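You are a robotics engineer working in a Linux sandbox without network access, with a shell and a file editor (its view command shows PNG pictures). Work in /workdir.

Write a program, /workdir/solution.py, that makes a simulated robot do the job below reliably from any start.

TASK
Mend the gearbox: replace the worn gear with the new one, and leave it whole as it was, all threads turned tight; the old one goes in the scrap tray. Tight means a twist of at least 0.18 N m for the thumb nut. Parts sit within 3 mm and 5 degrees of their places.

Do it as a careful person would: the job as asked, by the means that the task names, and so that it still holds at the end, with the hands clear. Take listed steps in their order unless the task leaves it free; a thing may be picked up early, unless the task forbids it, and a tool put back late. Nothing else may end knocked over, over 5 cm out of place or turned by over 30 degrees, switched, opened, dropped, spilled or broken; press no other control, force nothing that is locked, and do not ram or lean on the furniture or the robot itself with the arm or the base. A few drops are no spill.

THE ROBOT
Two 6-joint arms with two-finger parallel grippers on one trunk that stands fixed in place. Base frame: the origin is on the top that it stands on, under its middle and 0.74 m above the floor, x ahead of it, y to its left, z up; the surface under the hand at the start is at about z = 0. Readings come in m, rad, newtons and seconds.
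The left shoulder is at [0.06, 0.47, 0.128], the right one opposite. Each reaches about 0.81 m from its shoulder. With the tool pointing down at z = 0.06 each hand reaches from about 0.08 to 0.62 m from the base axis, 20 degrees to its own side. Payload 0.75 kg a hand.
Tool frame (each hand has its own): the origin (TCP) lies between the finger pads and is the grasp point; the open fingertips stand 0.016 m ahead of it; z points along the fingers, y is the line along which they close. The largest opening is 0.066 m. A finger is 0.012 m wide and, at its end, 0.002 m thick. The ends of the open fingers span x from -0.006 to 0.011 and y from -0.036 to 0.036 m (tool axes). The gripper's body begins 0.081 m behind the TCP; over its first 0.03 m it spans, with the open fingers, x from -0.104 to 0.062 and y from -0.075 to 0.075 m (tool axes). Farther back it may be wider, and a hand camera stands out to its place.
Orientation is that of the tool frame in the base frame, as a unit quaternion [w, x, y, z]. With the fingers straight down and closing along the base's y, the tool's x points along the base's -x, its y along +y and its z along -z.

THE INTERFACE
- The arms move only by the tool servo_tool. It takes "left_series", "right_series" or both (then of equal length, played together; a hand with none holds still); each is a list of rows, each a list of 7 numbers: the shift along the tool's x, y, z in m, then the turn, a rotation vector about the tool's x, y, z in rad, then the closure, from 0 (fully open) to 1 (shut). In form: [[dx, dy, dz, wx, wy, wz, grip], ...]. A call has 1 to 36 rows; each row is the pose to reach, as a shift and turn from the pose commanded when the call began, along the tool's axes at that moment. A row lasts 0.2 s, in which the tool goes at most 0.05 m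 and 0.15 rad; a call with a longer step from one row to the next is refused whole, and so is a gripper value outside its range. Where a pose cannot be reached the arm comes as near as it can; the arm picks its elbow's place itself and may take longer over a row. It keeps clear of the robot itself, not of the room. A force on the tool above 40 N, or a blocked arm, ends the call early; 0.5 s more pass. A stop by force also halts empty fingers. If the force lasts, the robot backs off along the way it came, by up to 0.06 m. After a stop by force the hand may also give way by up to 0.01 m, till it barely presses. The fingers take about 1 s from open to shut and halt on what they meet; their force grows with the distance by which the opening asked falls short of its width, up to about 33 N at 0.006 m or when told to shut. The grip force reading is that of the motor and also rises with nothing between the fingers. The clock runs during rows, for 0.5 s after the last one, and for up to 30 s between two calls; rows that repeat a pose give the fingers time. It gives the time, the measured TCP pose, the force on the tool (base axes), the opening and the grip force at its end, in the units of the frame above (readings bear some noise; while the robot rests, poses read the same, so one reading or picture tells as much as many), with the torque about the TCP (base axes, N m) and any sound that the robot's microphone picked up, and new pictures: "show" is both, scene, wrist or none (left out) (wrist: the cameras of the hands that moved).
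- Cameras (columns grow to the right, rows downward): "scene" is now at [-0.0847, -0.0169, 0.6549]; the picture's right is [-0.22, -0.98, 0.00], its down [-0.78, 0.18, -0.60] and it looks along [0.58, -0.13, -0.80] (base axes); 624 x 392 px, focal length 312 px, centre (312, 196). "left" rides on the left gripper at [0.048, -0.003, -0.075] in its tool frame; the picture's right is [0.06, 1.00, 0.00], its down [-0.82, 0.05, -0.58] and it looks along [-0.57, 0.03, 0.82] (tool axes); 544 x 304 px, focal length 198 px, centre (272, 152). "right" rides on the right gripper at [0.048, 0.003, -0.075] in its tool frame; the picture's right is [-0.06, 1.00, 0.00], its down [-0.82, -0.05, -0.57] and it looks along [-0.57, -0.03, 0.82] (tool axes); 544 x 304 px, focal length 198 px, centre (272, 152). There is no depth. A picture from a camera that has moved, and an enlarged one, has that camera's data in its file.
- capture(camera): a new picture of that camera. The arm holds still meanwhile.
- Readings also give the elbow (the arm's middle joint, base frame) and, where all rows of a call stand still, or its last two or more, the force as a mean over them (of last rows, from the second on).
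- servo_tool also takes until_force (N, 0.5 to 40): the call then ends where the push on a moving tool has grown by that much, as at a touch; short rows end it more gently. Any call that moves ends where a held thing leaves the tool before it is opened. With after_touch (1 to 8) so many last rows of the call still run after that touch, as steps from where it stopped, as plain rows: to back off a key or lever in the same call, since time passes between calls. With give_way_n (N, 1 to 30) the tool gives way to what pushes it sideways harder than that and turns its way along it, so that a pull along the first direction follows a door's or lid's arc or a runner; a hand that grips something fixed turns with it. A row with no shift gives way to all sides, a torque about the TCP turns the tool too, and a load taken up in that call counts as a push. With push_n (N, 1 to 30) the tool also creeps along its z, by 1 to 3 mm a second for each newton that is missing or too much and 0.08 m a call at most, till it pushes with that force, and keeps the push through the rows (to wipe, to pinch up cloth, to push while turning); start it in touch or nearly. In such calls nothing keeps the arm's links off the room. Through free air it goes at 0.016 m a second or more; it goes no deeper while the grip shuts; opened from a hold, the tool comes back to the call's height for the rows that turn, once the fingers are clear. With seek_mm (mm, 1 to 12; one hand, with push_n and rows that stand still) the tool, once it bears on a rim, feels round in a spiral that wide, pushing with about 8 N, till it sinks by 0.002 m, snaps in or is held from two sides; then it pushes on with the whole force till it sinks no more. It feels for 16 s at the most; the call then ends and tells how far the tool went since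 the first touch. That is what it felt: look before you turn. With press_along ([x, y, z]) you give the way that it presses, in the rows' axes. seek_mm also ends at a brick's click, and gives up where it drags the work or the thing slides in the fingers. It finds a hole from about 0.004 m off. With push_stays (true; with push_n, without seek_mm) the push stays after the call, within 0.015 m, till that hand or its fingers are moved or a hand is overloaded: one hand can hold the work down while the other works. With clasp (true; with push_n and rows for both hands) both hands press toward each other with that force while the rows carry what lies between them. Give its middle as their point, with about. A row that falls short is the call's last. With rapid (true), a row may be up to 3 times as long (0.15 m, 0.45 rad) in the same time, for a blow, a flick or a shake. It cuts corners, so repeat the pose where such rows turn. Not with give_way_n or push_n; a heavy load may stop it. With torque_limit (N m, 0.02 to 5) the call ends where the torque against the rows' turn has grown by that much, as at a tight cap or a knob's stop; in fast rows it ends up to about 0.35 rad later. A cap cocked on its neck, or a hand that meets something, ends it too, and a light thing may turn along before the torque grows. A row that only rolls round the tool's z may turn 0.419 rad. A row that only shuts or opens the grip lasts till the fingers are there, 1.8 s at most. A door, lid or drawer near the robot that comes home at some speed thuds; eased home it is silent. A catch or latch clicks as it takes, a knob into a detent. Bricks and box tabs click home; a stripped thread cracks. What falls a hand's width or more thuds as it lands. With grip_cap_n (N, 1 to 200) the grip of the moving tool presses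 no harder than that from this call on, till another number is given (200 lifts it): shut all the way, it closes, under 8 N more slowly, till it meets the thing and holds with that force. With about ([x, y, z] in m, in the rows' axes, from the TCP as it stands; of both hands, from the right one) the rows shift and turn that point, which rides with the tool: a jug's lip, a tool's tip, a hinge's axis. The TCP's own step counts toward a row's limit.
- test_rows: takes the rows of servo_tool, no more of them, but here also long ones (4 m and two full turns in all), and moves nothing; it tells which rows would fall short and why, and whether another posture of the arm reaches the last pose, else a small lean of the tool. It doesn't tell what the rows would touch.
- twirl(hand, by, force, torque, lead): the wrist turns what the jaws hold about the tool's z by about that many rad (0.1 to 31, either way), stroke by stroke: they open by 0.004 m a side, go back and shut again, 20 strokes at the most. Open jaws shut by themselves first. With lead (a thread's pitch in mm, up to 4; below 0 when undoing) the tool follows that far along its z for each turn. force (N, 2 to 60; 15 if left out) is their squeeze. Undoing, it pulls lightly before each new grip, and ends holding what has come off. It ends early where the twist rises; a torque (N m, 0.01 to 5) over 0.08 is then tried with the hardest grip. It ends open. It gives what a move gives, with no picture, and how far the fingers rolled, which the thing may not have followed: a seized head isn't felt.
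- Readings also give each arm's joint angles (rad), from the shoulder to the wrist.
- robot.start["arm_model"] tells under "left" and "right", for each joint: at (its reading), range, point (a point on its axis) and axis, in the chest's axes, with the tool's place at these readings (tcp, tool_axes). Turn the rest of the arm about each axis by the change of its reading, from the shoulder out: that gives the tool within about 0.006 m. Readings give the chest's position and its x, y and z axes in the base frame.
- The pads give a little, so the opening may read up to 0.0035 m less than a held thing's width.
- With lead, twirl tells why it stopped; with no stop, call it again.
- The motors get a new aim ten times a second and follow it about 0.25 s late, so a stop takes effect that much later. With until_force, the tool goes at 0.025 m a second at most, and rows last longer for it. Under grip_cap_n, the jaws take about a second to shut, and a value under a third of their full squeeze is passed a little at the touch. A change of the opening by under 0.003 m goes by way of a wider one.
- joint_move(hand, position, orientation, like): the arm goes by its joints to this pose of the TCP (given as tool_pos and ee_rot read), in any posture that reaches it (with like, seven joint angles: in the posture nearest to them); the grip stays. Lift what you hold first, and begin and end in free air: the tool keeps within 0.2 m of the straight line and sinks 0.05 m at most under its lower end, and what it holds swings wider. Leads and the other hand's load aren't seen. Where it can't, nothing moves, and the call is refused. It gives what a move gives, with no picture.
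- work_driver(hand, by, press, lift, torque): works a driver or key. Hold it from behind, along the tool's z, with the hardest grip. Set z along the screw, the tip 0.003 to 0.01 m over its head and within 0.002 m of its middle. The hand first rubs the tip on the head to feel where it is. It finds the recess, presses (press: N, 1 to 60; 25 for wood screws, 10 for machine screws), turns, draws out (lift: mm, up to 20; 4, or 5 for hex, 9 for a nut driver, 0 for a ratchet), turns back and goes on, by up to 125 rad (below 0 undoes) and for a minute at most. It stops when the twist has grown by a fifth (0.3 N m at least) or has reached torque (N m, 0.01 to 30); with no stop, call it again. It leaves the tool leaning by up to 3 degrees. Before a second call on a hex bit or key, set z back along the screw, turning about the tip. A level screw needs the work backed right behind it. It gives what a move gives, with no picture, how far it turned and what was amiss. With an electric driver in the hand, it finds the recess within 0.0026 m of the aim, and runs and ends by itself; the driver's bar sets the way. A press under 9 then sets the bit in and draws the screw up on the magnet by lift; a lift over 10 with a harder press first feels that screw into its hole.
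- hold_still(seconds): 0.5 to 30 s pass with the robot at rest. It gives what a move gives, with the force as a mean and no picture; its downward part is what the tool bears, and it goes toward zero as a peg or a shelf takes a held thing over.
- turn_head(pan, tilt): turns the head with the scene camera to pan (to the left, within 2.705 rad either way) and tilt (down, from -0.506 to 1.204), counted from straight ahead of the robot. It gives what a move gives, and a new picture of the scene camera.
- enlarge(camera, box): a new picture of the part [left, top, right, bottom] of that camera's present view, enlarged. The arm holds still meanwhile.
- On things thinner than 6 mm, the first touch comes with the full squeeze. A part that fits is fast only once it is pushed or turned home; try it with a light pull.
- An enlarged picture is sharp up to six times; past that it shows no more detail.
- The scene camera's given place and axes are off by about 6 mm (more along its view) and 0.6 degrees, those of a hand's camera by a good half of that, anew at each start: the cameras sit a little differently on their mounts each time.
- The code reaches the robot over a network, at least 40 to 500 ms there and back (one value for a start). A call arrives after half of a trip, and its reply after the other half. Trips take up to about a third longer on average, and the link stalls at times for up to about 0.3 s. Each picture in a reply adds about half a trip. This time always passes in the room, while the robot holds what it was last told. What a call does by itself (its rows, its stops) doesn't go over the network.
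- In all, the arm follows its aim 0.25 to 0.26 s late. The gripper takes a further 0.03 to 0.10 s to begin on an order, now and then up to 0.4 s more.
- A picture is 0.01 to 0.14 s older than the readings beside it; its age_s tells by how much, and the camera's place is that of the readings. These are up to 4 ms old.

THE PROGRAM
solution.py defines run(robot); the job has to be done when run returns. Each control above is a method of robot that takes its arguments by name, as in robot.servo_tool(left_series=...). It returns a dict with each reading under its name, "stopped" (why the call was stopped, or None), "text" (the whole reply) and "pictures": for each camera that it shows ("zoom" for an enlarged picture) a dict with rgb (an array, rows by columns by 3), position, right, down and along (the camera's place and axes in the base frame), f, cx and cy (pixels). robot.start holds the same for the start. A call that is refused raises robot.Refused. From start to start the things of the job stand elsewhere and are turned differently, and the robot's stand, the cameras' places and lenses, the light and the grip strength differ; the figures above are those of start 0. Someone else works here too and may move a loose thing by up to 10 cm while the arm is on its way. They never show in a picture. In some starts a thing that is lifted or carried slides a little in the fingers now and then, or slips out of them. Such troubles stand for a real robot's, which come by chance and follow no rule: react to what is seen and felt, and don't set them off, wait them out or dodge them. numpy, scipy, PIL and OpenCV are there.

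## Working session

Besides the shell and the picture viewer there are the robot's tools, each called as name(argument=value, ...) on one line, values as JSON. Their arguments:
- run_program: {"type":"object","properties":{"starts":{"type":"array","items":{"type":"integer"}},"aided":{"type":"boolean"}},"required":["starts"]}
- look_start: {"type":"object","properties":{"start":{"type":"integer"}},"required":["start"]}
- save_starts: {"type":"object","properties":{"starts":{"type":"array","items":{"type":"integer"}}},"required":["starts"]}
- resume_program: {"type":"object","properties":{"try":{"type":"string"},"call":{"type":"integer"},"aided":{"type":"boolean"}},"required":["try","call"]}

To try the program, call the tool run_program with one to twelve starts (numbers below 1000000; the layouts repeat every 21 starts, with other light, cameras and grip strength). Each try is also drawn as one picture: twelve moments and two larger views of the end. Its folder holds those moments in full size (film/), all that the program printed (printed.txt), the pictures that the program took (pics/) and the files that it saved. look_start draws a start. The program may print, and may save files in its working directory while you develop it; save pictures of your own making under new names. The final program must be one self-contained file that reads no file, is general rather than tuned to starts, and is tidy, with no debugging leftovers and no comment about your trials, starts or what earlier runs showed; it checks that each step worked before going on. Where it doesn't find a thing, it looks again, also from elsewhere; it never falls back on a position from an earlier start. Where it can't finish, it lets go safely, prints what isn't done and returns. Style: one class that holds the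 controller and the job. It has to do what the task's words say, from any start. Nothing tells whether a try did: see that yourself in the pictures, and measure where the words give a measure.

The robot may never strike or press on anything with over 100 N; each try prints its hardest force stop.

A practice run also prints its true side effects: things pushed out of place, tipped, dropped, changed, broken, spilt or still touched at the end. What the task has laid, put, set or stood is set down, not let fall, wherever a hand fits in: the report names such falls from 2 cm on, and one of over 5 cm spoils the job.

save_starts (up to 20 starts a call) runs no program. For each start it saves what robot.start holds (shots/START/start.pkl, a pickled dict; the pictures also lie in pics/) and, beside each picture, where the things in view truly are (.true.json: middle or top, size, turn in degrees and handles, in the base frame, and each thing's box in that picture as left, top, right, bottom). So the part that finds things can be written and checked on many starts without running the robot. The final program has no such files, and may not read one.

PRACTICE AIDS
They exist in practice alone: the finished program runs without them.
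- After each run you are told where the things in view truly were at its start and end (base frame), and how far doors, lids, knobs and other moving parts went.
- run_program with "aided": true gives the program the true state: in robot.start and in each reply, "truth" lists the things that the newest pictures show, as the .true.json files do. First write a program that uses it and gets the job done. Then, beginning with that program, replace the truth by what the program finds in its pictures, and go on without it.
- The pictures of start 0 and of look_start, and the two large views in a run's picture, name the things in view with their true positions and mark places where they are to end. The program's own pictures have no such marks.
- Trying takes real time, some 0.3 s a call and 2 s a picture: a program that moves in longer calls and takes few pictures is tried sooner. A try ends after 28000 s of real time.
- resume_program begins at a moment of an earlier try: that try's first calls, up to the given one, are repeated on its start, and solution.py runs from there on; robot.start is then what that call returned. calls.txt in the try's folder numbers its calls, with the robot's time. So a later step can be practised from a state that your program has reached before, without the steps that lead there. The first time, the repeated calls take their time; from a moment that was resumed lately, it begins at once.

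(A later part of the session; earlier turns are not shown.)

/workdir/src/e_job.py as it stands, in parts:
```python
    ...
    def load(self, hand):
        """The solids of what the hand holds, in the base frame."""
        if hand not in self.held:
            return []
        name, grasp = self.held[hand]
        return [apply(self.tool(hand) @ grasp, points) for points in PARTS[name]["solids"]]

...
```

```bash
cd /workdir && cat src/e_job.py src/z_dev.py tools/off.py tools/sf.py
```

```text
    # ---------------------------------------------------------------- looking with a hand

    def seat(self, name):
        return self.place["housing"] @ frame(PARTS[name]["seat"], self.turned[name] * UP)

    def set_housing(self, pose):
        self.place["housing"] = pose
        for name in self.fitted:
            self.place[name] = self.seat(name)

    def load(self, hand):
        """The solids of what the hand holds, in the base frame."""
        if hand not in self.held:
            return []
        name, grasp = self.held[hand]
        return [apply(self.tool(hand) @ grasp, points) for points in PARTS[name]["solids"]]

    def level(self, hand, pose, height=0.0):
        """Learns the arm's error from a thing seen at pose that is known to stand level. Gives its new pose."""
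        before, turn = self.tool(hand), np.cross(pose[:3, 2], UP)
        self.learn_error(hand, [2, 3, 4], np.r_[height - pose[2, 3], turn[:2]], (0.002, 0.012, 0.012), pose[:3, 3])
        return self.tool(hand) @ inv(before) @ pose

    def match_housing(self, view, spread, hidden=()):
        edges, solids = list(HOUSING["edges"]), []
        for name in self.fitted:
            seat = np.array(PARTS[name]["seat"])
            edges += [rows + np.r_[seat, 0, 0, 0, 0] for rows in PARTS[name]["edges"]]
            solids += [points + seat for points in PARTS[name]["solids"]]
        hulls = self.hulls["housing"] + [faces(points) for points in solids]
        return self.match(view, np.vstack(edges), hulls, self.place["housing"], spread, hidden)

    def housing_view(self):
        corners = apply(self.place["housing"], prism(oblong(-0.075, 0.08, 0.042), 0.012, 0.06))
        return self.look("left", corners)

    def see_housing(self, spread=(0.004, 0.003, 0.03, 0.04), view=None):
        view = view or self.housing_view()
        for widen in (1, 2.5):
            pose, share = self.match_housing(view, np.multiply(spread, widen), self.load("left"))
            if share > 0.55:
                self.set_housing(pose)
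                return view
        raise RuntimeError("the housing is not where it was seen")

    def survey_housing(self, spread=(0.012, 0.008, 0.07, 0.08)):
        """Looks at the whole housing from above and learns the arm's error there."""
        self.travel("left", self.place["housing"] @ frame((0.04, 0, 0.105)) @ FLIP)
        view = self.see_housing(spread)
        pose = self.place["housing"]
        self.set_housing(self.level("left", pose))
        view["pose"] = self.place["housing"] @ inv(pose) @ view["pose"]
        return view

    def see_grasp(self, hand, view=None):
        """Measures how the held part sits in the fingers."""
        name, grasp = self.held[hand]
        if abs(self.gap(hand) + 0.001 - PARTS[name]["width"]) > 0.004:
            raise RuntimeError(f"the {name} has left the fingers")
        guess = self.tool(hand) @ grasp
        view = view or self.look(hand, self.surround(name, guess, 0.005))
        for spread in ((0.002, 0.002, 0.04, 0.06), (0.006, 0.006, 0.2, 0.14)):
            pose, share = self.match_shape(view, name, guess, spread)
            if share > 0.5:
                self.held[hand] = name, inv(self.tool(hand)) @ pose
                return
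        raise RuntimeError(f"the {name} does not sit well in the fingers")

    # ---------------------------------------------------------------- picking and placing

    def grasp_pose(self, hand, name, pose):
        """The tool's pose for gripping a part, with the wrist as little rolled as the part allows."""
        part = PARTS[name]
        toward = self.place["housing"] if name in self.fitted else self.facing(hand, pose[:3, 3])
        turn = yaw(inv(pose) @ toward)
        if name in ("cover", "thumb nut"):
            turn -= wrap(turn, part["pitch"])
        tool = pose @ spin(turn) @ frame(np.multiply(part["hold"], (-1, 0, 1))) @ FLIP
        for angle in np.arange(0, 0.8, 0.05):
            leaned = self.leaned(hand, tool, angle)
            if self.reaches(hand, shifted(leaned, 0.03 * UP + 0.006 * self.outward(hand, tool[:3, 3]))):
                return leaned
        raise RuntimeError(f"the {name} is out of reach")

    def pick(self, hand, name):
        """Grips a part that lies on the table or sits in the housing, and lifts it free."""
        part, fitted = PARTS[name], name in self.fitted
        self.jaws(hand, part["width"] + 0.024)
        if fitted:
            view = self.survey_housing()
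            pose, share = self.match_shape(view, name, self.place[name], (0.001, 0.007, 0.015, min(0.3, part["pitch"] / 2)))
            if name != "cover":
                self.turned[name] = yaw(inv(self.place["housing"]) @ pose)
            rest = apply(inv(self.seat(name)), pose[:3, 3])[2] if name == "thumb nut" else 0
            self.place[name] = self.seat(name) @ frame(rest * UP)
        else:
            rest, pose = 0, self.approach(hand, name)
        self.travel(hand, shifted(self.grasp_pose(hand, name, self.place[name]), 0.02 * UP))
        for spread in ((0.004, 0.003, 0.03, 0.06), (0.002, 0.002, 0.02, 0.04)):
            if fitted:
                self.see_housing(spread)
                self.place[name] = self.seat(name) @ frame(rest * UP)
            else:
                self.see_part(hand, name, spread)
            self.settle(hand, self.grasp_pose(hand, name, self.place[name]), height=0.0015)
        grasp = inv(self.tool(hand)) @ self.place[name]
        grasp[1, 3] = 0
        self.jaws(hand, 0, force=20)
        if abs(self.gap(hand) + 0.001 - part["width"]) > 0.004:
            raise RuntimeError(f"the fingers missed the {name}")
        self.held[hand] = name, grasp
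        lift = part["post"] + 0.012 - part["seat"][2] - rest if fitted else 0.025
        del self.place[name]
        if fitted:
            self.fitted.remove(name)
        self.rise(hand, lift, 0.008)
        self.see_grasp(hand)

    def see_part(self, hand, name, spread):
        view = self.look(hand, self.surround(name, self.place[name], 0.006 + spread[0]))
        pose, share = self.match_shape(view, name, self.place[name], spread)
        if share < 0.5:
            raise RuntimeError(f"the {name} is not where it was seen")
        self.place[name] = pose

    def approach(self, hand, name):
        above = self.facing(hand, self.place[name][:3, 3]) @ frame((0.04 if name == "cover" else 0.0, 0, 0.085)) @ FLIP
        if name == "cover":
            above = self.grasp_pose(hand, name, self.place[name]) @ frame((0.04, 0, -0.05))
        while not self.reaches(hand, above):
            above = shifted(above, -0.01 * self.outward(hand, above[:3, 3]))
        self.travel(hand, above)
        self.see_part(hand, name, (0.018, 0.01, 0.1, 0.14))

    def touch_down(self, hand, goal):
        """Lowers what the hand holds to goal and on until it rests on something."""
        for depth in np.arange(0.005, 0.03, 0.005):
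            self.slide(hand, shifted(goal, -depth * UP), 0.006, touch=True)
            if self.tool(hand)[2, 3] - (goal[2, 3] - depth) > 0.004:
                return
        raise RuntimeError("no support was felt")

    def release(self, hand, lift=0.03):
        name, grasp = self.held.pop(hand)
        self.place[name] = self.tool(hand) @ grasp
        self.jaws(hand, PARTS[name]["width"] + 0.016)
        self.rise(hand, lift, 0.012)

    def park(self, hand, spot):
        """Stands the held part on the table."""
        name, grasp = self.held[hand]
        pose = self.facing(hand, spot) @ spin(-yaw(FLIP @ inv(grasp)))
        goal = pose @ inv(grasp)
        self.travel(hand, shifted(goal, 0.015 * UP))
        self.touch_down(hand, goal)
        self.release(hand)
        self.place[name] = frame((*self.place[name][:2, 3], 0), yaw(self.place[name]) * UP)

    # ---------------------------------------------------------------- the thread

    def roll(self, to, step=0.41, sink=0.0, **options):
        """Rolls the left wrist to a joint reading; a higher one undoes the thread."""
        arm = self.arms["left"]
        turn = (to - self.q["left"][5]) * np.sign(arm["axes"][5] @ arm["tool"][:3, 2])
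        shares = np.linspace(0, 1, int(abs(turn) / step) + 2)[1:]
        rows = [[0, 0, sink * share, 0, 0, turn * share, arm["closure"]] for share in shares.tolist()]
        self.note(self.robot.servo_tool(left_series=rows, **options))

    def grip_nut(self, roll, height, force):
        """Rolls the open hand back, centres it on the stud and grips the nut, whose underside is at height."""
        self.jaws("left", 0.038)
        self.roll(roll)
        housing = self.place["housing"]
        turn = yaw(inv(housing) @ self.tool("left"))
        self.settle("left", housing @ frame((0, 0, height + PARTS["thumb nut"]["hold"][2]), turn * UP) @ FLIP)
        self.jaws("left", 0, force=force)
        if abs(self.gap("left") - 0.025) > 0.004:
            raise RuntimeError("the fingers missed the thumb nut")

    def unscrew(self):
        self.jaws("left", 0.045)
        self.survey_housing()
        self.travel("left", self.place["housing"] @ frame((0, 0, 0.095)) @ FLIP)
        self.see_housing()
        self.settle("left", self.place["housing"] @ frame((0, 0, 0.077)) @ FLIP)
        self.see_housing()
        for stroke in range(8):
            self.grip_nut(-2.9 if stroke else 0, 0.058 + 0.0008 * stroke, 15)
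            self.roll(2.9, 0.41 if stroke else 0.2)
            if stroke in (0, 3):
                self.jaws("left", 0.045)
                self.roll(0)
                self.see_housing((0.005, 0.003, 0.02, 0.15))
        self.jaws("left", 0.045)
        self.roll(0)
        self.rise("left", 0.02)

    # ---------------------------------------------------------------- putting parts in

    def fit(self, name):
        """Slides the held part onto its shaft, down to its seat."""
        part = PARTS[name]
        stroke = part["post"] - part["seat"][2]

        def goal(height):
            tool = self.seat(name) @ frame(height * UP) @ inv(self.held["left"][1])
            if name == "double gear":
                return tool
            turn = yaw(inv(self.place["housing"]) @ tool)
            return self.seat(name) @ frame(height * UP, (wrap(turn, part["pitch"]) - turn) * UP) @ inv(self.held["left"][1])

        self.travel("left", goal(max(stroke + 0.015, 0.085 - part["seat"][2])))
        self.see_grasp("left")
        self.see_housing((0.008, 0.005, 0.04, 0.06))
        for attempt in range(4):
            self.settle("left", goal(stroke + 0.004), self.held["left"][1][:3, 3])
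            view = self.housing_view()
            self.see_grasp("left")
            self.see_housing(view=view)
            miss = apply(inv(self.seat(name)) @ self.tool("left"), self.held["left"][1][:3, 3])
            if norm(miss[:2]) < 0.0007:
                break
        for height in (stroke - 0.008, 0.012, -0.005):
            if height < stroke:
                pose = self.tool("left")
                now = apply(inv(self.seat(name)) @ pose, self.held["left"][1][:3, 3])[2]
                if height < now:
                    self.slide("left", shifted(pose, (height - now) * UP), 0.005, touch=True)
                    self.report(name)

    def report(self, name):
        pass



# ======================================================================== development only
import pickle, time, os
np.set_printoptions(precision=2, suppress=True, linewidth=200)


class Spy:
    def __init__(s, robot):
        s.r, s.start, s.n, s.truth, s.Refused = robot, robot.start, 0, {}, robot.Refused
        s.see(robot.start)

    def see(s, r):
        for t in r.get('truth') or []:
            if 'centre' in t: s.truth[t['name']] = t

    def __getattr__(s, k):
        def f(**a):
            r = getattr(s.r, k)(**a); s.n += 1; s.see(r)
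            if r.get('stopped'): print(f'   #{s.n} STOP', r['stopped'][:150])
            snd = [l for l in r.get('text', '').split('\n') if 'sound' in l or 'heard' in l]
            if snd: print(f'   #{s.n}', snd)
            return r
        return f


class Dev(GearboxMender):
    def __init__(s, robot):
        super().__init__(Spy(robot)); s.fits = []; s.tag = ''

    def say(s, *a): print(f'#{s.robot.n} t{s.reading["time_s"]:.0f}', *a)

    def match(s, view, edges, hulls, guess, spread, hidden=()):
        pose, share = super().match(view, edges, hulls, guess, spread, hidden)
        c = edges[:, :3].mean(0); d = inv(guess) @ pose
        s.say('   fit', s.tag, (apply(d, c) - c) * 1e3, np.degrees(offset(d, np.eye(4))[3:]), round(float(share), 2))
        s.fits.append(dict(n=s.robot.n, tag=s.tag, view={k: (v.astype(np.uint8) if k == 'rgb' else v) for k, v in view.items() if k != 'tone'}, edges=edges, hulls=hulls, guess=guess, spread=spread, hidden=hidden, pose=pose, share=share, fitted=list(s.fitted)))
        s.tag = ''
        return pose, share

    def match_shape(s, view, name, *a, **k):
        s.tag = name + (' held' if any(h[0] == name for h in s.held.values()) else ''); return super().match_shape(view, name, *a, **k)

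    def match_housing(s, *a, **k):
        s.tag = 'housing'; return super().match_housing(*a, **k)

    def settle(s, hand, goal, point=(0, 0, 0), **k):
        n = s.robot.n; super().settle(hand, goal, point, **k); p = s.tool(hand)
        s.say('   settle', s.robot.n - n, (apply(p, point) - apply(goal, point)) * 1e3, np.degrees(offset(p, goal)[3:]))

    def roll(s, to, *a, **k):
        super().roll(to, *a, **k); r = s.reading
        if s.arms['left']['closure'] > .9: s.say('   roll', round(to, 2), round(s.q['left'][5], 3), 'gap', s.gap('left'), 'F', r['left_ft_force'], 'T', r['left_torque'], 'at', apply(inv(s.place['housing']), s.tool('left')[:3, 3]) * 1e3)

    def see_grasp(s, hand, view=None):
        super().see_grasp(hand, view); g = s.held[hand][1]
        s.say('   grasp', s.held[hand][0], g[:3, 3] * 1e3, 'axis', np.degrees(g[:2, 2]), 'gap', s.gap(hand))

    def report(s, name):
        d = inv(s.seat(name)) @ s.tool('left') @ s.held['left'][1]; r = s.reading
        s.say('   at', name, d[:3, 3] * 1e3, np.degrees(offset(d, np.eye(4))[3:]), 'F', r['left_ft_force'], 'T', r['left_torque'])

    def tell(s, *names):
        for n in names:
            t = s.robot.truth.get(n)
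            if t: print('      truth', n, t['centre'], t['yaw'], t['tilt'])

    def dump(s, name='fits'):
        pickle.dump(s.fits, open('fits.pkl', 'wb'))

    def keep(s, name):
        s.say('KEEP', name)
        pickle.dump({k: v for k, v in s.__dict__.items() if k not in ('robot', 'fits')}, open(f'state_{name}.pkl', 'wb'))

    def restore(s, f):
        s.__dict__.update(pickle.load(open(f, 'rb'))); s.note(s.robot.start)

    def truth_survey(s):
        T = s.robot.truth
        def at(n, z=0): return frame((*T[n]['centre'][:2], z), np.radians(T[n]['yaw']) * UP)
        s.place.update(tray=at('scrap tray'), cup=at('paper cup'), leaflet=at('leaflet') @ spin(np.pi) @ spin(np.pi))
        s.place['new gear'] = at('gear', T['gear']['centre'][2] - .013)
        s.set_housing(at('thumb nut')); s.place['block'] = frame(s.place['housing'][:3, 3] + (-.087, .12, 0))

    def spot(s, name):
        best = None; r = max(PARTS[name]['radius'], .03) + .015
        for x in np.arange(.1, .45, .01):
            for y in np.arange(0, .3, .01):
                p = np.array([x, y, .005]); d = norm((p - s.shoulder('left'))[:2])
                if not .27 < d < .53 or x + y > .52: continue
                room = min((apply(inv(P), p) @ h[:, :3].T + h[:, 3]).max() for n, P in s.place.items() for h in s.hulls[n])
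                room = min([room] + [norm((p - P[:3, 3])[:2]) - rr for n, P in s.place.items() for rr in [dict(cup=.11).get(n, PARTS[n]['radius'] if n in PARTS else 0)]])
                c = norm(p - s.place['housing'][:3, 3])
                if room > r and (best is None or c < best[0]): best = (c, p * (1, 1, 0))
        s.say('spot', name, best[1] * 1e3); return best[1]

    def clear(s):
        for h, az in (('right', 1), ('left', -1)):
            s.rise(h, .34 - s.tool(h)[2, 3] if h == 'right' else .02, .035)
            p = s.shoulder(h) * (1, 1, 0) + (.33, az * .06, .34 if h == 'right' else .24)
            s.play(h, s.swing(h, s.q[h], s.joints_for(h, s.facing(h, p) @ FLIP)))
"""offline helpers: loads the sources, fake robot"""
import sys,pickle,json,glob,time
from PIL import Image
exec(''.join(open(f).read() for f in sorted(glob.glob('/workdir/src/[a-y]_*.py'))))
np.set_printoptions(precision=4,suppress=True,linewidth=200)
class Fake:
    def __init__(s,start): s.start=start
def loadpic(f):
    p=json.load(open(f.replace('.png','.json'))); p['rgb']=np.array(Image.open(f).convert('RGB')); return p
def overlay(view,edges,pose,hulls=None,sc=1.5,gain=1.3,hidden=()):
    im=np.clip(255*(np.asarray(view['rgb'],float)/255.*gain)**0.7,0,255).astype(np.uint8)
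    m=GearboxMender.unhidden(view,[*view['fingers'],*hidden]); im[...,2]=np.where(m>0,im[...,2],np.minimum(im[...,2].astype(int)+40,255))
    im=cv2.resize(im,None,fx=sc,fy=sc,interpolation=cv2.INTER_CUBIC)
    if hulls: edges=GearboxMender.visible(edges,hulls,apply(inv(pose),view['pose'][:3,3]))
    for u in project(view,apply(pose,edges[:,:3])):
        if abs(u).max()<5000: cv2.circle(im,tuple(np.round((u*sc-.5)*16).astype(int)),16,(255,0,0),-1,cv2.LINE_AA,4)
    return im
def sheet(ims,cols,out='/tmp/m.png'):
    h=max(i.shape[0] for i in ims); w=max(i.shape[1] for i in ims); rows=(len(ims)+cols-1)//cols
    M=np.zeros((rows*h,cols*w,3),np.uint8)
    for k,i in enumerate(ims): M[k//cols*h:k//cols*h+i.shape[0],k%cols*w:k%cols*w+i.shape[1]]=i
    Image.fromarray(M).save(out)
def bundle(obs,groups,names,fixed=(),rounds=3,span=.0007,verbose=True):
    """obs: list of [view, pose, hulls, hidden]; groups: list of edge arrays. Solves outward and z offsets per group."""
    K=len(groups); par=np.zeros((K,2)); M=GearboxMender
    base=np.vstack([np.c_[g,np.full(len(g),k)] for k,g in enumerate(groups)])
    for rnd in range(rounds):
        A=np.zeros((2*K,2*K)); b=np.zeros(2*K); parts=[]; cnt=np.zeros((K,2)); rs=[[] for _ in range(K)]
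        e=base.copy(); out=np.cross(e[:,3:6],UP); gi=e[:,7].astype(int); e[:,:3]+=out*par[gi,:1]+UP*par[gi,1:]
        for o in obs:
            v,T,hs,hid=o; mask=M.unhidden(v,[*v['fingers'],*hid]); s=M.visible(e,hs,apply(inv(T),v['pose'][:3,3]))
            if len(o)>4: pass
            s=s[sample(mask,project(v,apply(T,s[:,:3]))[None])[0]>.99]
            sc=v['f']/norm(T[:3,3]-v['pose'][:3,3]); reach=max(3,round(span*sc)); px,n,J=M.imaged(v,s[:,:7],T)
            r=M.edge_offsets(v,s[:,:7],px,n,reach,int(np.clip(.0014*sc,2,12))); g=s[:,7].astype(int); ok=np.isfinite(r)
            np.add.at(cnt[:,0],g,1); np.add.at(cnt[:,1],g[ok&(np.abs(np.nan_to_num(r))<max(.8,.0002*sc))],1)
            r,J,s,g=r[ok],J[ok],s[ok],g[ok]; B=np.zeros((len(r),2*K))
            for k in range(K): rs[k]+=list(r[g==k]/sc*1e3)
            B[np.arange(len(r)),2*g]=(J[:,:3]*(np.cross(s[:,3:6],UP)@T[:3,:3].T)).sum(1); B[np.arange(len(r)),2*g+1]=J[:,:3]@T[:3,2]
            soft=max(.6,.25*reach); w=.3/(soft*(1+(r/soft)**2))**2; C=inv((J.T*w)@J+np.diag([1/.01**2]*3+[1/.1**2]*3)); JB=(J.T*w)@B; Jr=(J.T*w)@r
            A+=(B.T*w)@B-JB.T@C@JB; b+=(B.T*w)@r-JB.T@C@Jr; parts.append((C,JB,Jr))
        sig=np.array([[1e-6 if n+'.'+c in fixed else 4e-4 for c in 'nz'] for n in names]).ravel()
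        d=np.linalg.solve(A+np.diag(1/sig**2),b-par.ravel()/sig**2); par+=d.reshape(K,2)
        for o,(C,JB,Jr) in zip(obs,parts): o[1]=moved(o[1],C@(Jr-JB@d))
    sd=np.sqrt(np.diag(inv(A+np.diag(1/sig**2)))).reshape(K,2)
    for k,n in enumerate(names): print(f'{n:10s} out {par[k,0]*1e3:6.2f} z {par[k,1]*1e3:6.2f}  sd {sd[k,0]*1e3:.2f} {sd[k,1]*1e3:.2f} seen {int(cnt[k,0])} share {cnt[k,1]/max(cnt[k,0],1):.2f} mad {np.median(np.abs(rs[k])) if rs[k] else 0:.2f}')
    return par
def getfits(run):
    F=pickle.load(open(f'/workdir/runs/{run}/fits.pkl','rb'))
    for f in F:
        v=f['view']; v['rgb']=v['rgb'].astype(np.float32); v['tone']=np.log(v['rgb'].mean(2)+12)
    return F
def show(f,sc=1,pose=None,gain=1.3,edges=None):
    im=overlay(f['view'],f['edges'] if edges is None else edges,f['pose'] if pose is None else pose,f['hulls'],sc,gain,f['hidden']).copy()
    cv2.putText(im,f"#{f['n']} {f['tag']} {f['share']:.2f}",(5,15),0,.5,(0,255,0),1,cv2.LINE_AA); return im
exec(open('/workdir/tools/off.py').read())
# usage: sf.py cols scale run:call[:k] ...
ims=[];C={}
for a in sys.argv[3:]:
    run,n,*k=a.split(':'); F=C.setdefault(run,None) or getfits(run); C[run]=F
    ims.append(show([f for f in F if f['n']==int(n)][int(k[0]) if k else -1],float(sys.argv[2])))
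sheet(ims,int(sys.argv[1]))
```

```bash
cd /workdir && tail -60 solution.py; ls runs/012_start202 runs/012_start202/pics | head -80; cat runs/012_start202/printed.txt | head -150
```

```text
        s.say('   at', name, d[:3, 3] * 1e3, np.degrees(offset(d, np.eye(4))[3:]), 'F', r['left_ft_force'], 'T', r['left_torque'])

    def tell(s, *names):
        for n in names:
            t = s.robot.truth.get(n)
            if t: print('      truth', n, t['centre'], t['yaw'], t['tilt'])

    def dump(s, name='fits'):
        pickle.dump(s.fits, open('fits.pkl', 'wb'))

    def keep(s, name):
        s.say('KEEP', name)
        pickle.dump({k: v for k, v in s.__dict__.items() if k not in ('robot', 'fits')}, open(f'state_{name}.pkl', 'wb'))

    def restore(s, f):
        s.__dict__.update(pickle.load(open(f, 'rb'))); s.note(s.robot.start)

    def truth_survey(s):
        T = s.robot.truth
        def at(n, z=0): return frame((*T[n]['centre'][:2], z), np.radians(T[n]['yaw']) * UP)
        s.place.update(tray=at('scrap tray'), cup=at('paper cup'), leaflet=at('leaflet') @ spin(np.pi) @ spin(np.pi))
        s.place['new gear'] = at('gear', T['gear']['centre'][2] - .013)
        s.set_housing(at('thumb nut')); s.place['block'] = frame(s.place['housing'][:3, 3] + (-.087, .12, 0))

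    def spot(s, name):
        best = None; r = max(PARTS[name]['radius'], .03) + .015
        for x in np.arange(.1, .45, .01):
            for y in np.arange(0, .3, .01):
                p = np.array([x, y, .005]); d = norm((p - s.shoulder('left'))[:2])
                if not .27 < d < .53 or x + y > .52: continue
                room = min((apply(inv(P), p) @ h[:, :3].T + h[:, 3]).max() for n, P in s.place.items() for h in s.hulls[n])
                room = min([room] + [norm((p - P[:3, 3])[:2]) - rr for n, P in s.place.items() for rr in [dict(cup=.11).get(n, PARTS[n]['radius'] if n in PARTS else 0)]])
                c = norm(p - s.place['housing'][:3, 3])
                if room > r and (best is None or c < best[0]): best = (c, p * (1, 1, 0))
        s.say('spot', name, best[1] * 1e3); return best[1]

    def clear(s):
        for h, az in (('right', 1), ('left', -1)):
            s.rise(h, .34 - s.tool(h)[2, 3] if h == 'right' else .02, .035)
            p = s.shoulder(h) * (1, 1, 0) + (.33, az * .06, .34 if h == 'right' else .24)
            s.play(h, s.swing(h, s.q[h], s.joints_for(h, s.facing(h, p) @ FLIP)))

def run(robot):
    s = Dev(robot); h='left'; rng=np.random.default_rng(1); log=[]
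    s.clear(); s.truth_survey()
    s.travel(h, s.place['housing'] @ frame((0, 0, 0.10)) @ FLIP)
    q0=s.q[h].copy(); aim=q0.copy()
    def go(new, kick=0, hold=0):
        nonlocal aim
        o=inv(s.forward(h,aim)[0]); qs=([new+[0,0,0,0,0,kick]] if kick else [])+[new]*(1+hold)
        rows=[[*offset(o@s.forward(h,q)[0],np.eye(4)).tolist(),0] for q in qs]
        s.note(s.robot.servo_tool(left_series=rows)); aim=new; log.append((aim.copy(),s.q[h].copy(),kick,np.array(s.reading['left_joint angles'])[s.JOINTS]))
    for kick in (0,.03,.08):
        for sgn in (1,-1):
            for i in range(10): go(aim+sgn*np.array([0,0,0,.002,.002,0]),kick)
    for kick in (.04,):
        for i in range(25): go(q0+np.r_[0,0,0,rng.uniform(-1,1,2)*.008,0],kick)
        for sgn in (1,-1,1):
            for i in range(12): go(aim+sgn*.004*np.array([1,1,-1,0,0,0]),kick)
    pickle.dump(log,open('ctl.pkl','wb'))
runs/012_start202:
calls.txt
film
film.png
fits.pkl
pics
printed.txt
solution.py
state_cover.pkl
state_thumb.pkl
state_unscrewed.pkl

runs/012_start202/pics:
000_left.json
000_left.png
000_right.json
000_right.png
000_scene.json
000_scene.png
006_scene.json
006_scene.png
007_zoom.json
007_zoom.png
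011_zoom.json
011_zoom.png
013_zoom.json
013_zoom.png
019_zoom.json
019_zoom.png
030_zoom.json
030_zoom.png
061_zoom.json
061_zoom.png
107_zoom.json
107_zoom.png
109_zoom.json
109_zoom.png
115_zoom.json
115_zoom.png
123_zoom.json
123_zoom.png
132_zoom.json
132_zoom.png
134_zoom.json
134_zoom.png
140_zoom.json
140_zoom.png
148_zoom.json
148_zoom.png
157_zoom.json
157_zoom.png
159_zoom.json
159_zoom.png
165_zoom.json
165_zoom.png
173_zoom.json
173_zoom.png
#6 t8    fit  [-4.29 -1.31  4.01] [-0.05  0.13  0.12] 1.0
#6 t8 calib True
#9 t15    fit housing [6.76 3.14 3.01] [ 6.46 -1.47  1.89] 0.86
#11 t17    fit housing [-0.03 -0.09  0.13] [0.29 0.11 0.11] 0.8
#15 t22    settle 4 [-0.47  0.78 -2.47] [ 0.43 -0.17 -0.03]
#16 t22    fit housing [ 0.16 -0.17 -0.12] [ 0.04 -0.07 -0.18] 0.93
#20 t26    settle 2 [-0.15  0.3  -0.09] [ 0.29  0.11 -0.32]
#22 t31    roll 2.9 2.885 gap 0.0246 F [-4.9, 7.2, 4.2] T [-0.08, 0.06, -0.09] at [ 2.82 -0.65 77.63]
#25 t34    fit housing [ 0.38 -0.28  0.13] [-0.32 -0.22  0.08] 0.94
#30 t41    settle 3 [ 0.15 -0.19 -0.4 ] [-0.18  0.28  0.11]
#32 t46    roll 2.9 2.886 gap 0.0244 F [-0.8, 1.1, -0.3] T [-0.07, -0.11, -0.03] at [ 0.04  0.73 77.15]
#37 t53    settle 3 [-0.1  -0.15  5.14] [-0.43 -0.02  0.21]
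#39 t58    roll 2.9 2.887 gap 0.0245 F [0.8, -1.5, -0.4] T [-0.02, 0.09, -0.03] at [-0.1   0.88 84.58]
#45 t67    settle 4 [-0.47  1.24  2.87] [ 0.2  -0.    0.28]
#47 t72    roll 2.9 2.876 gap 0.0247 F [1.1, -2.1, -0.2] T [0.15, -0.2, 0.0] at [ 1.22 -0.09 83.16]
#50 t75    fit housing [-1.8   0.19 -0.04] [-0.37 -0.26 -0.44] 0.81
#56 t82    settle 4 [-1.16 -1.48  2.  ] [-0.27  0.59 -0.11]
#58 t88    roll 2.9 2.883 gap 0.0243 F [3.4, -3.1, -3.7] T [-0.04, -0.01, -0.03] at [-1.18  4.53 84.63]
#63 t95    settle 3 [ 0.36 -0.01 -0.94] [-0.36  0.38  0.09]
#65 t100    roll 2.9 2.886 gap 0.0246 F [1.0, -4.2, -0.2] T [0.01, -0.07, -0.04] at [-0.29  4.27 80.28]
#71 t108    settle 4 [ 0.24 -1.06 -4.68] [ 0.48  0.4  -0.  ]
#73 t114    roll 2.9 2.889 gap 0.0245 F [-0.7, 1.8, 1.3] T [-0.04, 0.12, -0.05] at [ 0.49  4.12 77.36]
#79 t122    settle 4 [0.45 0.33 0.65] [-0.34  0.74  0.14]
#81 t127    roll 2.9 2.887 gap 0.0245 F [0.9, -3.4, -0.3] T [-0.03, 0.02, -0.02] at [ 0.97  3.59 83.85]
      truth thumb nut [0.352, 0.012, 0.072] 94.0 0
      truth gear cover [0.352, 0.011, 0.035] 136.0 0
#84 t131 KEEP unscrewed
#84 t131 PICK thumb nut
#87 t134    fit housing [-2.41  3.72  0.2 ] [ 0.55 -2.35  2.12] 0.63
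#87 t134    fit thumb nut [ 0.11 -0.11  0.33] [-0.03  0.1  -1.56] 0.55
#89 t136    fit housing [ 1.41 -0.79 -1.07] [ 2.59 -0.08 -0.71] 0.64
#93 t141    settle 4 [ 0.86 -1.14 -1.51] [-0.9   0.31 -0.14]
#94 t141    fit housing [ 0.06  0.3  -1.59] [ 0.01  0.88 -0.29] 0.47
#94 t141    fit housing [ 0.04 -0.39 -0.97] [-1.68  2.09  0.34] 0.74
#98 t146    settle 4 [-0.29  0.55 -1.08] [ 0.05  0.57 -0.11]
#101 t149    fit thumb nut held [-0.29 -0.29  0.2 ] [0.25 0.21 0.2 ] 0.34
#101 t149    fit thumb nut held [-0.21 -0.66  1.56] [-1.21  5.61  2.65] 0.59
#101 t149    grasp thumb nut [-1.97  0.9  16.3 ] axis [ 6.01 -1.71] gap 0.0239
      truth drive housing [0.382, -0.017, 0.036] 136.0 0
#101 t149 spot thumb nut [380. 140.   0.]
#106 t158 parked [380.86 139.08   0.  ]
#106 t158 KEEP thumb
#106 t158 PICK cover
#109 t162    fit housing [0.86 1.46 1.58] [-0.88  0.84 -0.06] 0.8
#109 t162    fit cover [ 0.03 -0.    0.03] [ 0.05 -0.08  0.01] 0.84
#111 t165    fit housing [ 0.77 -0.59 -1.07] [ 0.06 -0.26  0.05] 0.81
#115 t169    settle 4 [ 0.92 -0.93 -0.1 ] [-0.35  0.28  0.04]
#116 t169    fit housing [0.26 0.14 0.94] [ 0.02  0.03 -0.12] 0.83
#120 t174    settle 4 [-1.17 -0.84 -0.7 ] [-0.84  0.52 -0.16]
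#123 t178    fit cover held [ 0.28 -0.88 -0.22] [ 0.06  0.03 -0.11] 0.94
#123 t178    grasp cover [ 0.12  0.84 44.47] axis [-0.16 -0.91] gap 0.0574
      truth drive housing [0.382, -0.017, 0.036] 136.0 0
#123 t178 spot cover [140. 100.   0.]
#128 t189 parked [142.09  98.36   0.  ]
#128 t189 KEEP cover
#128 t189 PICK double gear
#131 t194    fit housing [0.89 0.02 2.3 ] [0.12 0.85 0.02] 0.6
#131 t194    fit double gear [ 0.06  0.07 -2.09] [ 0.01 -0.06 -0.13] 0.49
#133 t196    fit housing [-0.1  -0.54 -1.48] [-0.1  -0.23  0.02] 0.66
#137 t201    settle 4 [ 0.66 -0.15 -4.61] [ 0.08 -0.5   0.02]
#138 t201    fit housing [-0.18  0.22  0.21] [-0.18  0.12 -0.08] 0.62
#142 t205    settle 4 [-0.29 -0.92  2.34] [-0.09  0.24  0.01]
#145 t210    fit double gear held [ 0.15 -0.27 -0.  ] [-0.52  0.06 -3.31] 0.45
#145 t210    fit double gear held [-0.13 -0.35 -1.03] [ 0.61  0.08 -3.21] 0.46
Traceback (most recent call last):
  File "solution.py", line 916, in run
    s.say('PICK', name); s.pick('left', name); s.tell('drive housing')
                         ~~~~~~^^^^^^^^^^^^^^
  File "solution.py", line 690, in pick
    self.see_grasp(hand)
    ~~~~~~~~~~~~~~^^^^^^
  File "solution.py", line 862, in see_grasp
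    super().see_grasp(hand, view); g = s.held[hand][1]
    ~~~~~~~~~~~~~~~~~^^^^^^^^^^^^
  File "solution.py", line 640, in see_grasp
    raise RuntimeError(f"the {name} does not sit well in the fingers")
RuntimeError: the double gear does not sit well in the fingers
```

View /workdir/start0/pics/000_scene.png

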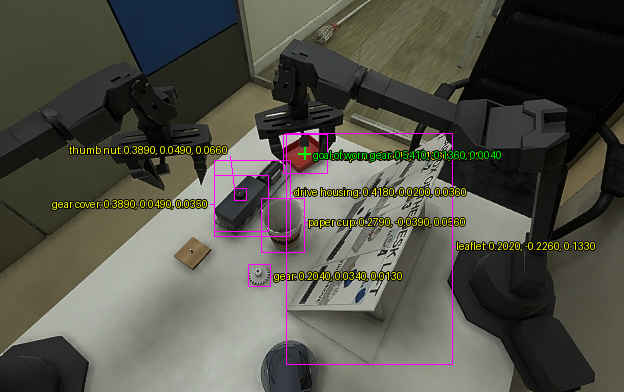

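```bash
cd /workdir && cat > /tmp/c.py <<'E'
exec(open('/workdir/tools/off.py').read())
np.set_printoptions(precision=1,suppress=True,linewidth=200)
L=pickle.load(open('runs/014_start0/ctl.pkl','rb'))
a0=L[0][0]
for i,(aim,q,k,raw) in enumerate(L):
    if i>=20: print(i,k,(aim-a0)*1e3,'  lag',(aim-q)*1e3)
E
python3 /tmp/c.py
```

```text
20 0.03 [0. 0. 0. 0. 0. 0.]   lag [-1.2 -8.7 -2.9  2.2  1.9 -5.8]
21 0.03 [0. 0. 0. 2. 2. 0.]   lag [-1.4 -9.3 -4.5  6.6  2.4 -8. ]
22 0.03 [0. 0. 0. 4. 4. 0.]   lag [-1.  -8.7 -7.2  2.9  0.4 -7.2]
23 0.03 [0. 0. 0. 6. 6. 0.]   lag [ -1.   -6.  -11.6   3.9   2.5  -9.7]
24 0.03 [0. 0. 0. 8. 8. 0.]   lag [-1.  -7.  -9.6  5.   1.7 -5.1]
25 0.03 [ 0.  0.  0. 10. 10.  0.]   lag [-1.  -7.8 -8.3  6.   1.5 -3.2]
26 0.03 [ 0.  0.  0. 12. 12.  0.]   lag [-1.  -8.5 -6.9  6.  -0.5 -3. ]
27 0.03 [ 0.  0.  0. 14. 14.  0.]   lag [-1.3 -9.9 -4.2  1.7  1.2 -4.6]
28 0.03 [ 0.  0.  0. 16. 16.  0.]   lag [-1.1 -8.8 -6.4  2.   5.4 -4.3]
29 0.03 [ 0.  0.  0. 18. 18.  0.]   lag [-1.5 -8.7 -7.3  4.   8.2 -4.7]
30 0.03 [ 0.  0.  0. 16. 16.  0.]   lag [-1.6 -8.4 -7.8  2.   6.4 -3. ]
31 0.03 [ 0.  0.  0. 14. 14.  0.]   lag [ -1.3  -7.7 -20.7  -0.   16.6  -4.5]
32 0.03 [ 0.  0.  0. 12. 12.  0.]   lag [ -1.7  -7.7 -12.7   1.5   4.7  -5.2]
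33 0.03 [ 0.  0.  0. 10. 10.  0.]   lag [ -1.1  -8.1 -12.    0.5   4.1  -2.8]
34 0.03 [0. 0. 0. 8. 8. 0.]   lag [ -1.5  -8.6 -11.1   1.1   2.4 -11.6]
35 0.03 [0. 0. 0. 6. 6. 0.]   lag [-1.1 -8.8 -9.   0.1  0.3 -9.4]
36 0.03 [0. 0. 0. 4. 4. 0.]   lag [-1.2 -8.2 -9.6  1.1  3.5 -9.8]
37 0.03 [0. 0. 0. 2. 2. 0.]   lag [ -1.8  -7.8 -15.    1.4  14.3 -10.7]
38 0.03 [0. 0. 0. 0. 0. 0.]   lag [ -1.4  -8.6 -13.5  -0.6  11.6 -10.3]
39 0.03 [ 0.  0.  0. -2. -2.  0.]   lag [ -1.3  -7.7 -22.4   0.2  18.4  -7.9]
40 0.08 [0. 0. 0. 0. 0. 0.]   lag [ -2.2  -7.9 -20.1   5.1   7.3  -9. ]
41 0.08 [0. 0. 0. 2. 2. 0.]   lag [ -1.9  -7.3 -21.1   4.6  13.4  -8.6]
42 0.08 [0. 0. 0. 4. 4. 0.]   lag [ -1.5  -8.3 -14.1   3.8   8.8 -10.4]
43 0.08 [0. 0. 0. 6. 6. 0.]   lag [ -1.3  -8.5 -11.3  -0.8   0.5  -3.2]
44 0.08 [0. 0. 0. 8. 8. 0.]   lag [-1.8 -9.2 -8.4  4.7 -1.7 -5.8]
45 0.08 [ 0.  0.  0. 10. 10.  0.]   lag [ -1.3  -7.2 -11.2   4.9   2.2  -9.7]
46 0.08 [ 0.  0.  0. 12. 12.  0.]   lag [ -2.2  -8.5  -4.5   5.1  -0.3 -10.4]
47 0.08 [ 0.  0.  0. 14. 14.  0.]   lag [-2.1 -9.2 -4.3  5.5  3.2 -3.9]
48 0.08 [ 0.  0.  0. 16. 16.  0.]   lag [-2.2 -8.1 -7.7  5.7  8.4 -5.7]
49 0.08 [ 0.  0.  0. 18. 18.  0.]   lag [-1.7 -8.9 -7.7  1.3  8.  -4.7]
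50 0.08 [ 0.  0.  0. 16. 16.  0.]   lag [-1.3 -9.5 -3.9  2.7  0.8 -6.4]
51 0.08 [ 0.  0.  0. 14. 14.  0.]   lag [-1.7 -9.5 -4.7  0.9  4.2 -9.4]
52 0.08 [ 0.  0.  0. 12. 12.  0.]   lag [-1.7 -8.7 -5.1  3.5  1.6 -3.5]
53 0.08 [ 0.  0.  0. 10. 10.  0.]   lag [-1.4 -9.3 -4.5  0.7  2.1 -6.8]
54 0.08 [0. 0. 0. 8. 8. 0.]   lag [ -2.   -9.4  -7.6   2.    1.4 -12.1]
55 0.08 [0. 0. 0. 6. 6. 0.]   lag [-2.6 -9.2 -7.5  4.1  6.  -6.9]
56 0.08 [0. 0. 0. 4. 4. 0.]   lag [-2.  -9.8 -6.2  0.2 -0.2 -6.1]
57 0.08 [0. 0. 0. 2. 2. 0.]   lag [-2.  -9.6 -7.7  0.5  7.1 -1.8]
58 0.08 [0. 0. 0. 0. 0. 0.]   lag [ -1.2  -9.3 -16.3  -1.6  13.4 -10. ]
59 0.08 [ 0.  0.  0. -2. -2.  0.]   lag [ -2.4  -8.4 -18.3   1.8  13.9 -11.8]
60 0.04 [ 0.   0.   0.  -1.8  5.2  0. ]   lag [ -2.4  -9.6 -11.5   5.7   1.8  -9.3]
61 0.04 [ 0.   0.   0.  -7.7  5.2  0. ]   lag [ -2.2 -10.5  -5.8   2.7  -2.2  -5.6]
62 0.04 [ 0.   0.   0.  -5.  -3.2  0. ]   lag [-1.7 -9.1 -8.3  3.4  3.2 -4.2]
63 0.04 [ 0.   0.   0.   3.2 -3.5  0. ]   lag [-1.5 -9.1 -8.2  3.4  0.7 -7.7]
64 0.04 [ 0.   0.   0.  -1.2 -9.6  0. ]   lag [ -1.7  -7.2 -11.    2.    0.7  -1.9]
65 0.04 [ 0.   0.   0.   2.1 -1.4  0. ]   lag [ -1.9  -7.7 -10.2   7.    7.5  -6.8]
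66 0.04 [ 0.   0.   0.  -4.7  2.6  0. ]   lag [-1.5 -9.1 -7.6  0.8  3.3 -1.9]
67 0.04 [ 0.   0.   0.  -5.1 -2.7  0. ]   lag [-2.1 -9.  -7.5  4.2  4.5 -5.5]
68 0.04 [ 0.   0.   0.  -7.9 -3.6  0. ]   lag [ -1.6  -8.9 -12.4   1.6   8.5  -5.1]
69 0.04 [ 0.   0.   0.  -6.7 -5.8  0. ]   lag [ -2.3  -8.6 -12.9   5.2   2.8  -5.2]
70 0.04 [ 0.   0.   0.   2.  -5.5  0. ]   lag [ -2.4  -9.6 -11.    2.2   1.9  -6.9]
71 0.04 [ 0.   0.   0.  -2.2  5.7  0. ]   lag [ -1.7  -8.6 -12.8   0.8   3.  -10.8]
72 0.04 [0.  0.  0.  5.4 1.6 0. ]   lag [ -2.2  -9.4 -10.9   1.6   1.8  -4.4]
73 0.04 [ 0.   0.   0.  -1.3 -5.6  0. ]   lag [ -1.6 -10.2  -8.7   0.6  -0.8  -1.8]
74 0.04 [ 0.   0.   0.  -7.4  5.5  0. ]   lag [ -2.   -8.8 -12.6   1.3   8.8 -11.7]
75 0.04 [ 0.   0.   0.  -1.7 -8.1  0. ]   lag [ -2.5  -9.3 -12.1   6.2   9.5  -5.1]
76 0.04 [ 0.   0.   0.  -0.   2.4  0. ]   lag [ -2.  -11.1 -12.    0.9   9.7  -6.5]
77 0.04 [ 0.   0.   0.  -0.2  4.7  0. ]   lag [ -2.7  -9.6 -14.7   4.9   8.3  -5.7]
78 0.04 [ 0.   0.   0.  -9.4 -1.5  0. ]   lag [ -2.5  -9.9 -14.    5.2  10.1 -10.3]
79 0.04 [ 0.   0.   0.  -2.7 -9.   0. ]   lag [ -1.8 -10.2 -13.1   7.5   2.3  -7.2]
80 0.04 [0.  0.  0.  0.3 3.6 0. ]   lag [ -2.3  -8.4 -16.1   8.1   8.2  -9.4]
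81 0.04 [ 0.   0.   0.  -0.5 -5.8  0. ]   lag [ -1.8  -7.9 -16.5   3.1   3.4  -8.4]
82 0.04 [ 0.   0.   0.   3.4 -1.8  0. ]   lag [-2.4 -9.4 -8.3  1.9  3.7 -6.6]
83 0.04 [ 0.   0.   0.  -1.8  2.   0. ]   lag [ -2.1  -9.1 -13.4   2.8  11.1  -5.2]
84 0.04 [ 0.   0.   0.  -7.6  3.1  0. ]   lag [ -2.4  -8.5 -15.2   4.    9.5  -3.5]
85 0.04 [ 4.   4.  -4.  -7.6  3.1  0. ]   lag [ -1.2  -3.3 -20.1   4.7   6.4  -6.2]
86 0.04 [ 8.   8.  -8.  -7.6  3.1  0. ]   lag [ -1.1  -1.9 -19.3   5.1  13.  -10.3]
87 0.04 [ 12.   12.  -12.   -7.6   3.1   0. ]   lag [  0.4   3.  -25.    6.1  15.4  -8.5]
88 0.04 [ 16.   16.  -16.   -7.6   3.1   0. ]   lag [  2.1   3.4 -23.5   5.1  11.8  -6.9]
89 0.04 [ 20.   20.  -20.   -7.6   3.1   0. ]   lag [  2.3   2.7 -24.    5.   13.   -6.3]
90 0.04 [ 24.   24.  -24.   -7.6   3.1   0. ]   lag [  1.7   1.5 -19.9   5.9  11.7 -10.9]
91 0.04 [ 28.   28.  -28.   -7.6   3.1   0. ]   lag [  1.    3.1 -21.9   5.   10.4  -2.1]
92 0.04 [ 32.   32.  -32.   -7.6   3.1   0. ]   lag [  0.6  -1.1 -15.3   4.8   8.   -9.1]
93 0.04 [ 36.   36.  -36.   -7.6   3.1   0. ]   lag [  2.9   4.2 -23.3   4.1  13.4  -6.3]
94 0.04 [ 40.   40.  -40.   -7.6   3.1   0. ]   lag [  2.2   3.7 -24.2   4.7  12.   -6.6]
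95 0.04 [ 44.   44.  -44.   -7.6   3.1   0. ]   lag [  6.3   5.4 -25.7   4.7  11.7  -8.3]
96 0.04 [ 48.   48.  -48.   -7.6   3.1   0. ]   lag [  9.8   0.1 -16.3   6.2   2.1  -4.4]
97 0.04 [ 44.   44.  -44.   -7.6   3.1   0. ]   lag [ 5.6 -7.1 -5.7  6.8 -3.9 -7.2]
98 0.04 [ 40.   40.  -40.   -7.6   3.1   0. ]   lag [  2.3 -12.9   1.5   5.1  -4.3  -3.6]
99 0.04 [ 36.   36.  -36.   -7.6   3.1   0. ]   lag [ -1.6 -15.8   3.5   5.1  -3.5  -6.2]
100 0.04 [ 32.   32.  -32.   -7.6   3.1   0. ]   lag [ -4.1 -21.6  -2.7   0.1   0.1   0. ]
101 0.04 [ 28.   28.  -28.   -7.6   3.1   0. ]   lag [ -8.2 -23.4  -5.5   4.4   4.2 -11.3]
102 0.04 [ 24.   24.  -24.   -7.6   3.1   0. ]   lag [ -5.7 -28.2   0.2   3.6   1.7  -4.7]
103 0.04 [ 20.   20.  -20.   -7.6   3.1   0. ]   lag [ -3.9 -28.8  -2.7   2.7   3.5  -5.2]
104 0.04 [ 16.   16.  -16.   -7.6   3.1   0. ]   lag [ -6.6 -27.9  -5.1   6.2   3.   -6.9]
105 0.04 [ 12.   12.  -12.   -7.6   3.1   0. ]   lag [ -3.9 -29.9  -1.6   0.2   2.9  -5.8]
106 0.04 [ 8.   8.  -8.  -7.6  3.1  0. ]   lag [ -7.3 -28.3  -3.6   4.6   2.9  -7.5]
107 0.04 [ 4.   4.  -4.  -7.6  3.1  0. ]   lag [ -9.6 -33.4   3.1   4.3  -3.   -8.3]
108 0.04 [ 0.   0.   0.  -7.6  3.1  0. ]   lag [ -6.  -27.4  -5.5   3.1   5.2  -8.9]
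109 0.04 [ 4.   4.  -4.  -7.6  3.1  0. ]   lag [ -2.2 -24.1  -7.6   3.8   1.3  -7.3]
110 0.04 [ 8.   8.  -8.  -7.6  3.1  0. ]   lag [ -0.4 -19.7 -10.    5.7   2.6 -11.4]
111 0.04 [ 12.   12.  -12.   -7.6   3.1   0. ]   lag [  2.2 -13.   -9.3   4.3   0.7  -6.3]
112 0.04 [ 16.   16.  -16.   -7.6   3.1   0. ]   lag [  0.1 -10.4 -11.4   4.4   4.5 -12.5]
113 0.04 [ 20.   20.  -20.   -7.6   3.1   0. ]   lag [  1.6  -5.8 -16.4   0.    5.3  -2. ]
114 0.04 [ 24.   24.  -24.   -7.6   3.1   0. ]   lag [  0.4  -3.2 -17.2   5.3   4.8  -7.6]
115 0.04 [ 28.   28.  -28.   -7.6   3.1   0. ]   lag [  1.7  -1.8 -13.1   5.2  -0.7  -8.4]
116 0.04 [ 32.   32.  -32.   -7.6   3.1   0. ]   lag [ 2.3 -4.2 -9.5  4.2 -3.6 -4.5]
117 0.04 [ 36.   36.  -36.   -7.6   3.1   0. ]   lag [ 2.7 -7.1 -4.8 -0.7  2.  -3.3]
118 0.04 [ 40.   40.  -40.   -7.6   3.1   0. ]   lag [  2.9  -0.5 -14.8   3.1   7.9  -3.8]
119 0.04 [ 44.   44.  -44.   -7.6   3.1   0. ]   lag [  6.5   1.1 -15.5   5.   10.2 -12.5]
120 0.04 [ 48.   48.  -48.   -7.6   3.1   0. ]   lag [  9.6  -0.8 -11.8   8.1   2.  -11.8]
```

```bash
cd /workdir && grep -l twirl runs/*/solution.py; for r in 009_start0 010_start0 011_start0; do echo == $r; grep -n twirl runs/$r/solution.py; grep -i -B1 -A3 'twirl' runs/$r/printed.txt | cut -c1-400 | head -30; grep -i twirl runs/$r/calls.txt | head; done; sed -n '/^def run/,$p' runs/012_start202/solution.py
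```

```text
runs/009_start0/solution.py
== 009_start0
225:        r=b.call('twirl',hand='left',by=-12,force=25,lead=-1.0); b.show('twirl')
at nut t 9.6 tcp [ 0.2  0.1 78.4] rot [ 0.1  0.  -0.4] F [1.1, -1.9, -0.6] Tq [0.03, -0.02, 0.03] gap 0.0399 0.0 None
twirl t 81.5 tcp [ 3.4 -3.4 76.4] rot [  1.1   0.3 137.5] F [1.7, -1.1, 0.8] Tq [0.01, 0.04, -0.04] gap 0.0661 0.0 None
    ['fingers rolled: -11.868', 'strokes: 5']
twirl t 158.3 tcp [ 1.2 -1.2 79.2] rot [  0.3   0.5 106.1] F [1.0, -2.5, 0.7] Tq [0.03, 0.05, -0.02] gap 0.0661 0.0 None
    ['fingers rolled: -12.008', 'strokes: 5']
twirl t 219.1 tcp [ 1.9  0.  78.7] rot [-0.2  0.1 71.7] F [0.6, -0.6, 0.7] Tq [0.02, 0.05, 0.01] gap 0.0386 0.1 None
    ['fingers rolled: -12.008', 'strokes: 5']
twirl t 280.4 tcp [ 3.7  3.6 84.9] rot [-0.4 -1.2 25.8] F [1.4, -0.4, 0.6] Tq [0.0, 0.03, 0.01] gap 0.0395 0.1 it turns too hard, or the strokes slip, at about 0.52 N m
    ['fingers rolled: -7.871', 'strokes: 6', 'stopped: it turns too hard, or the strokes slip, at about 0.52 N m']
18 81.5 s twirl
21 158.3 s twirl
24 219.1 s twirl
27 280.4 s twirl
== 010_start0
18 81.0 s twirl
21 149.4 s twirl
24 212.6 s twirl
27 288.7 s twirl
== 011_start0
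18 81.5 s twirl
21 158.3 s twirl
24 219.1 s twirl
27 288.7 s twirl
def run(robot):
    s = Dev(robot)
    try:
        s.clear(); s.look('scene'); s.truth_survey()
        s.say('calib', s.calibrate('left'))
        s.unscrew(); s.tell('thumb nut', 'gear cover'); s.keep('unscrewed')
        for name in ('thumb nut', 'cover', 'double gear', 'worn gear'):
            s.say('PICK', name); s.pick('left', name); s.tell('drive housing')
            s.park('left', s.spot(name)); s.say('parked', s.place[name][:3, 3] * 1e3); s.keep(name.split()[0])
        s.say(s.arms['left']['error'] * 1e3, s.turned)
        s.pick('left', 'new gear'); s.keep('new')
        s.turned['new gear'] = s.turned['worn gear']; s.fit('new gear'); s.release('left'); s.fitted.append('new gear'); s.survey_housing(); s.keep('newin')
        s.pick('left', 'double gear'); s.fit('double gear'); s.release('left'); s.fitted.append('double gear'); s.survey_housing(); s.keep('bluein')
    finally:
        s.dump()
```

```bash
cd /workdir && python3 tools/sf.py 2 1 012_start202:101 012_start202:145 012_start202:123 012_start202:131
```

```text
(no output)
```

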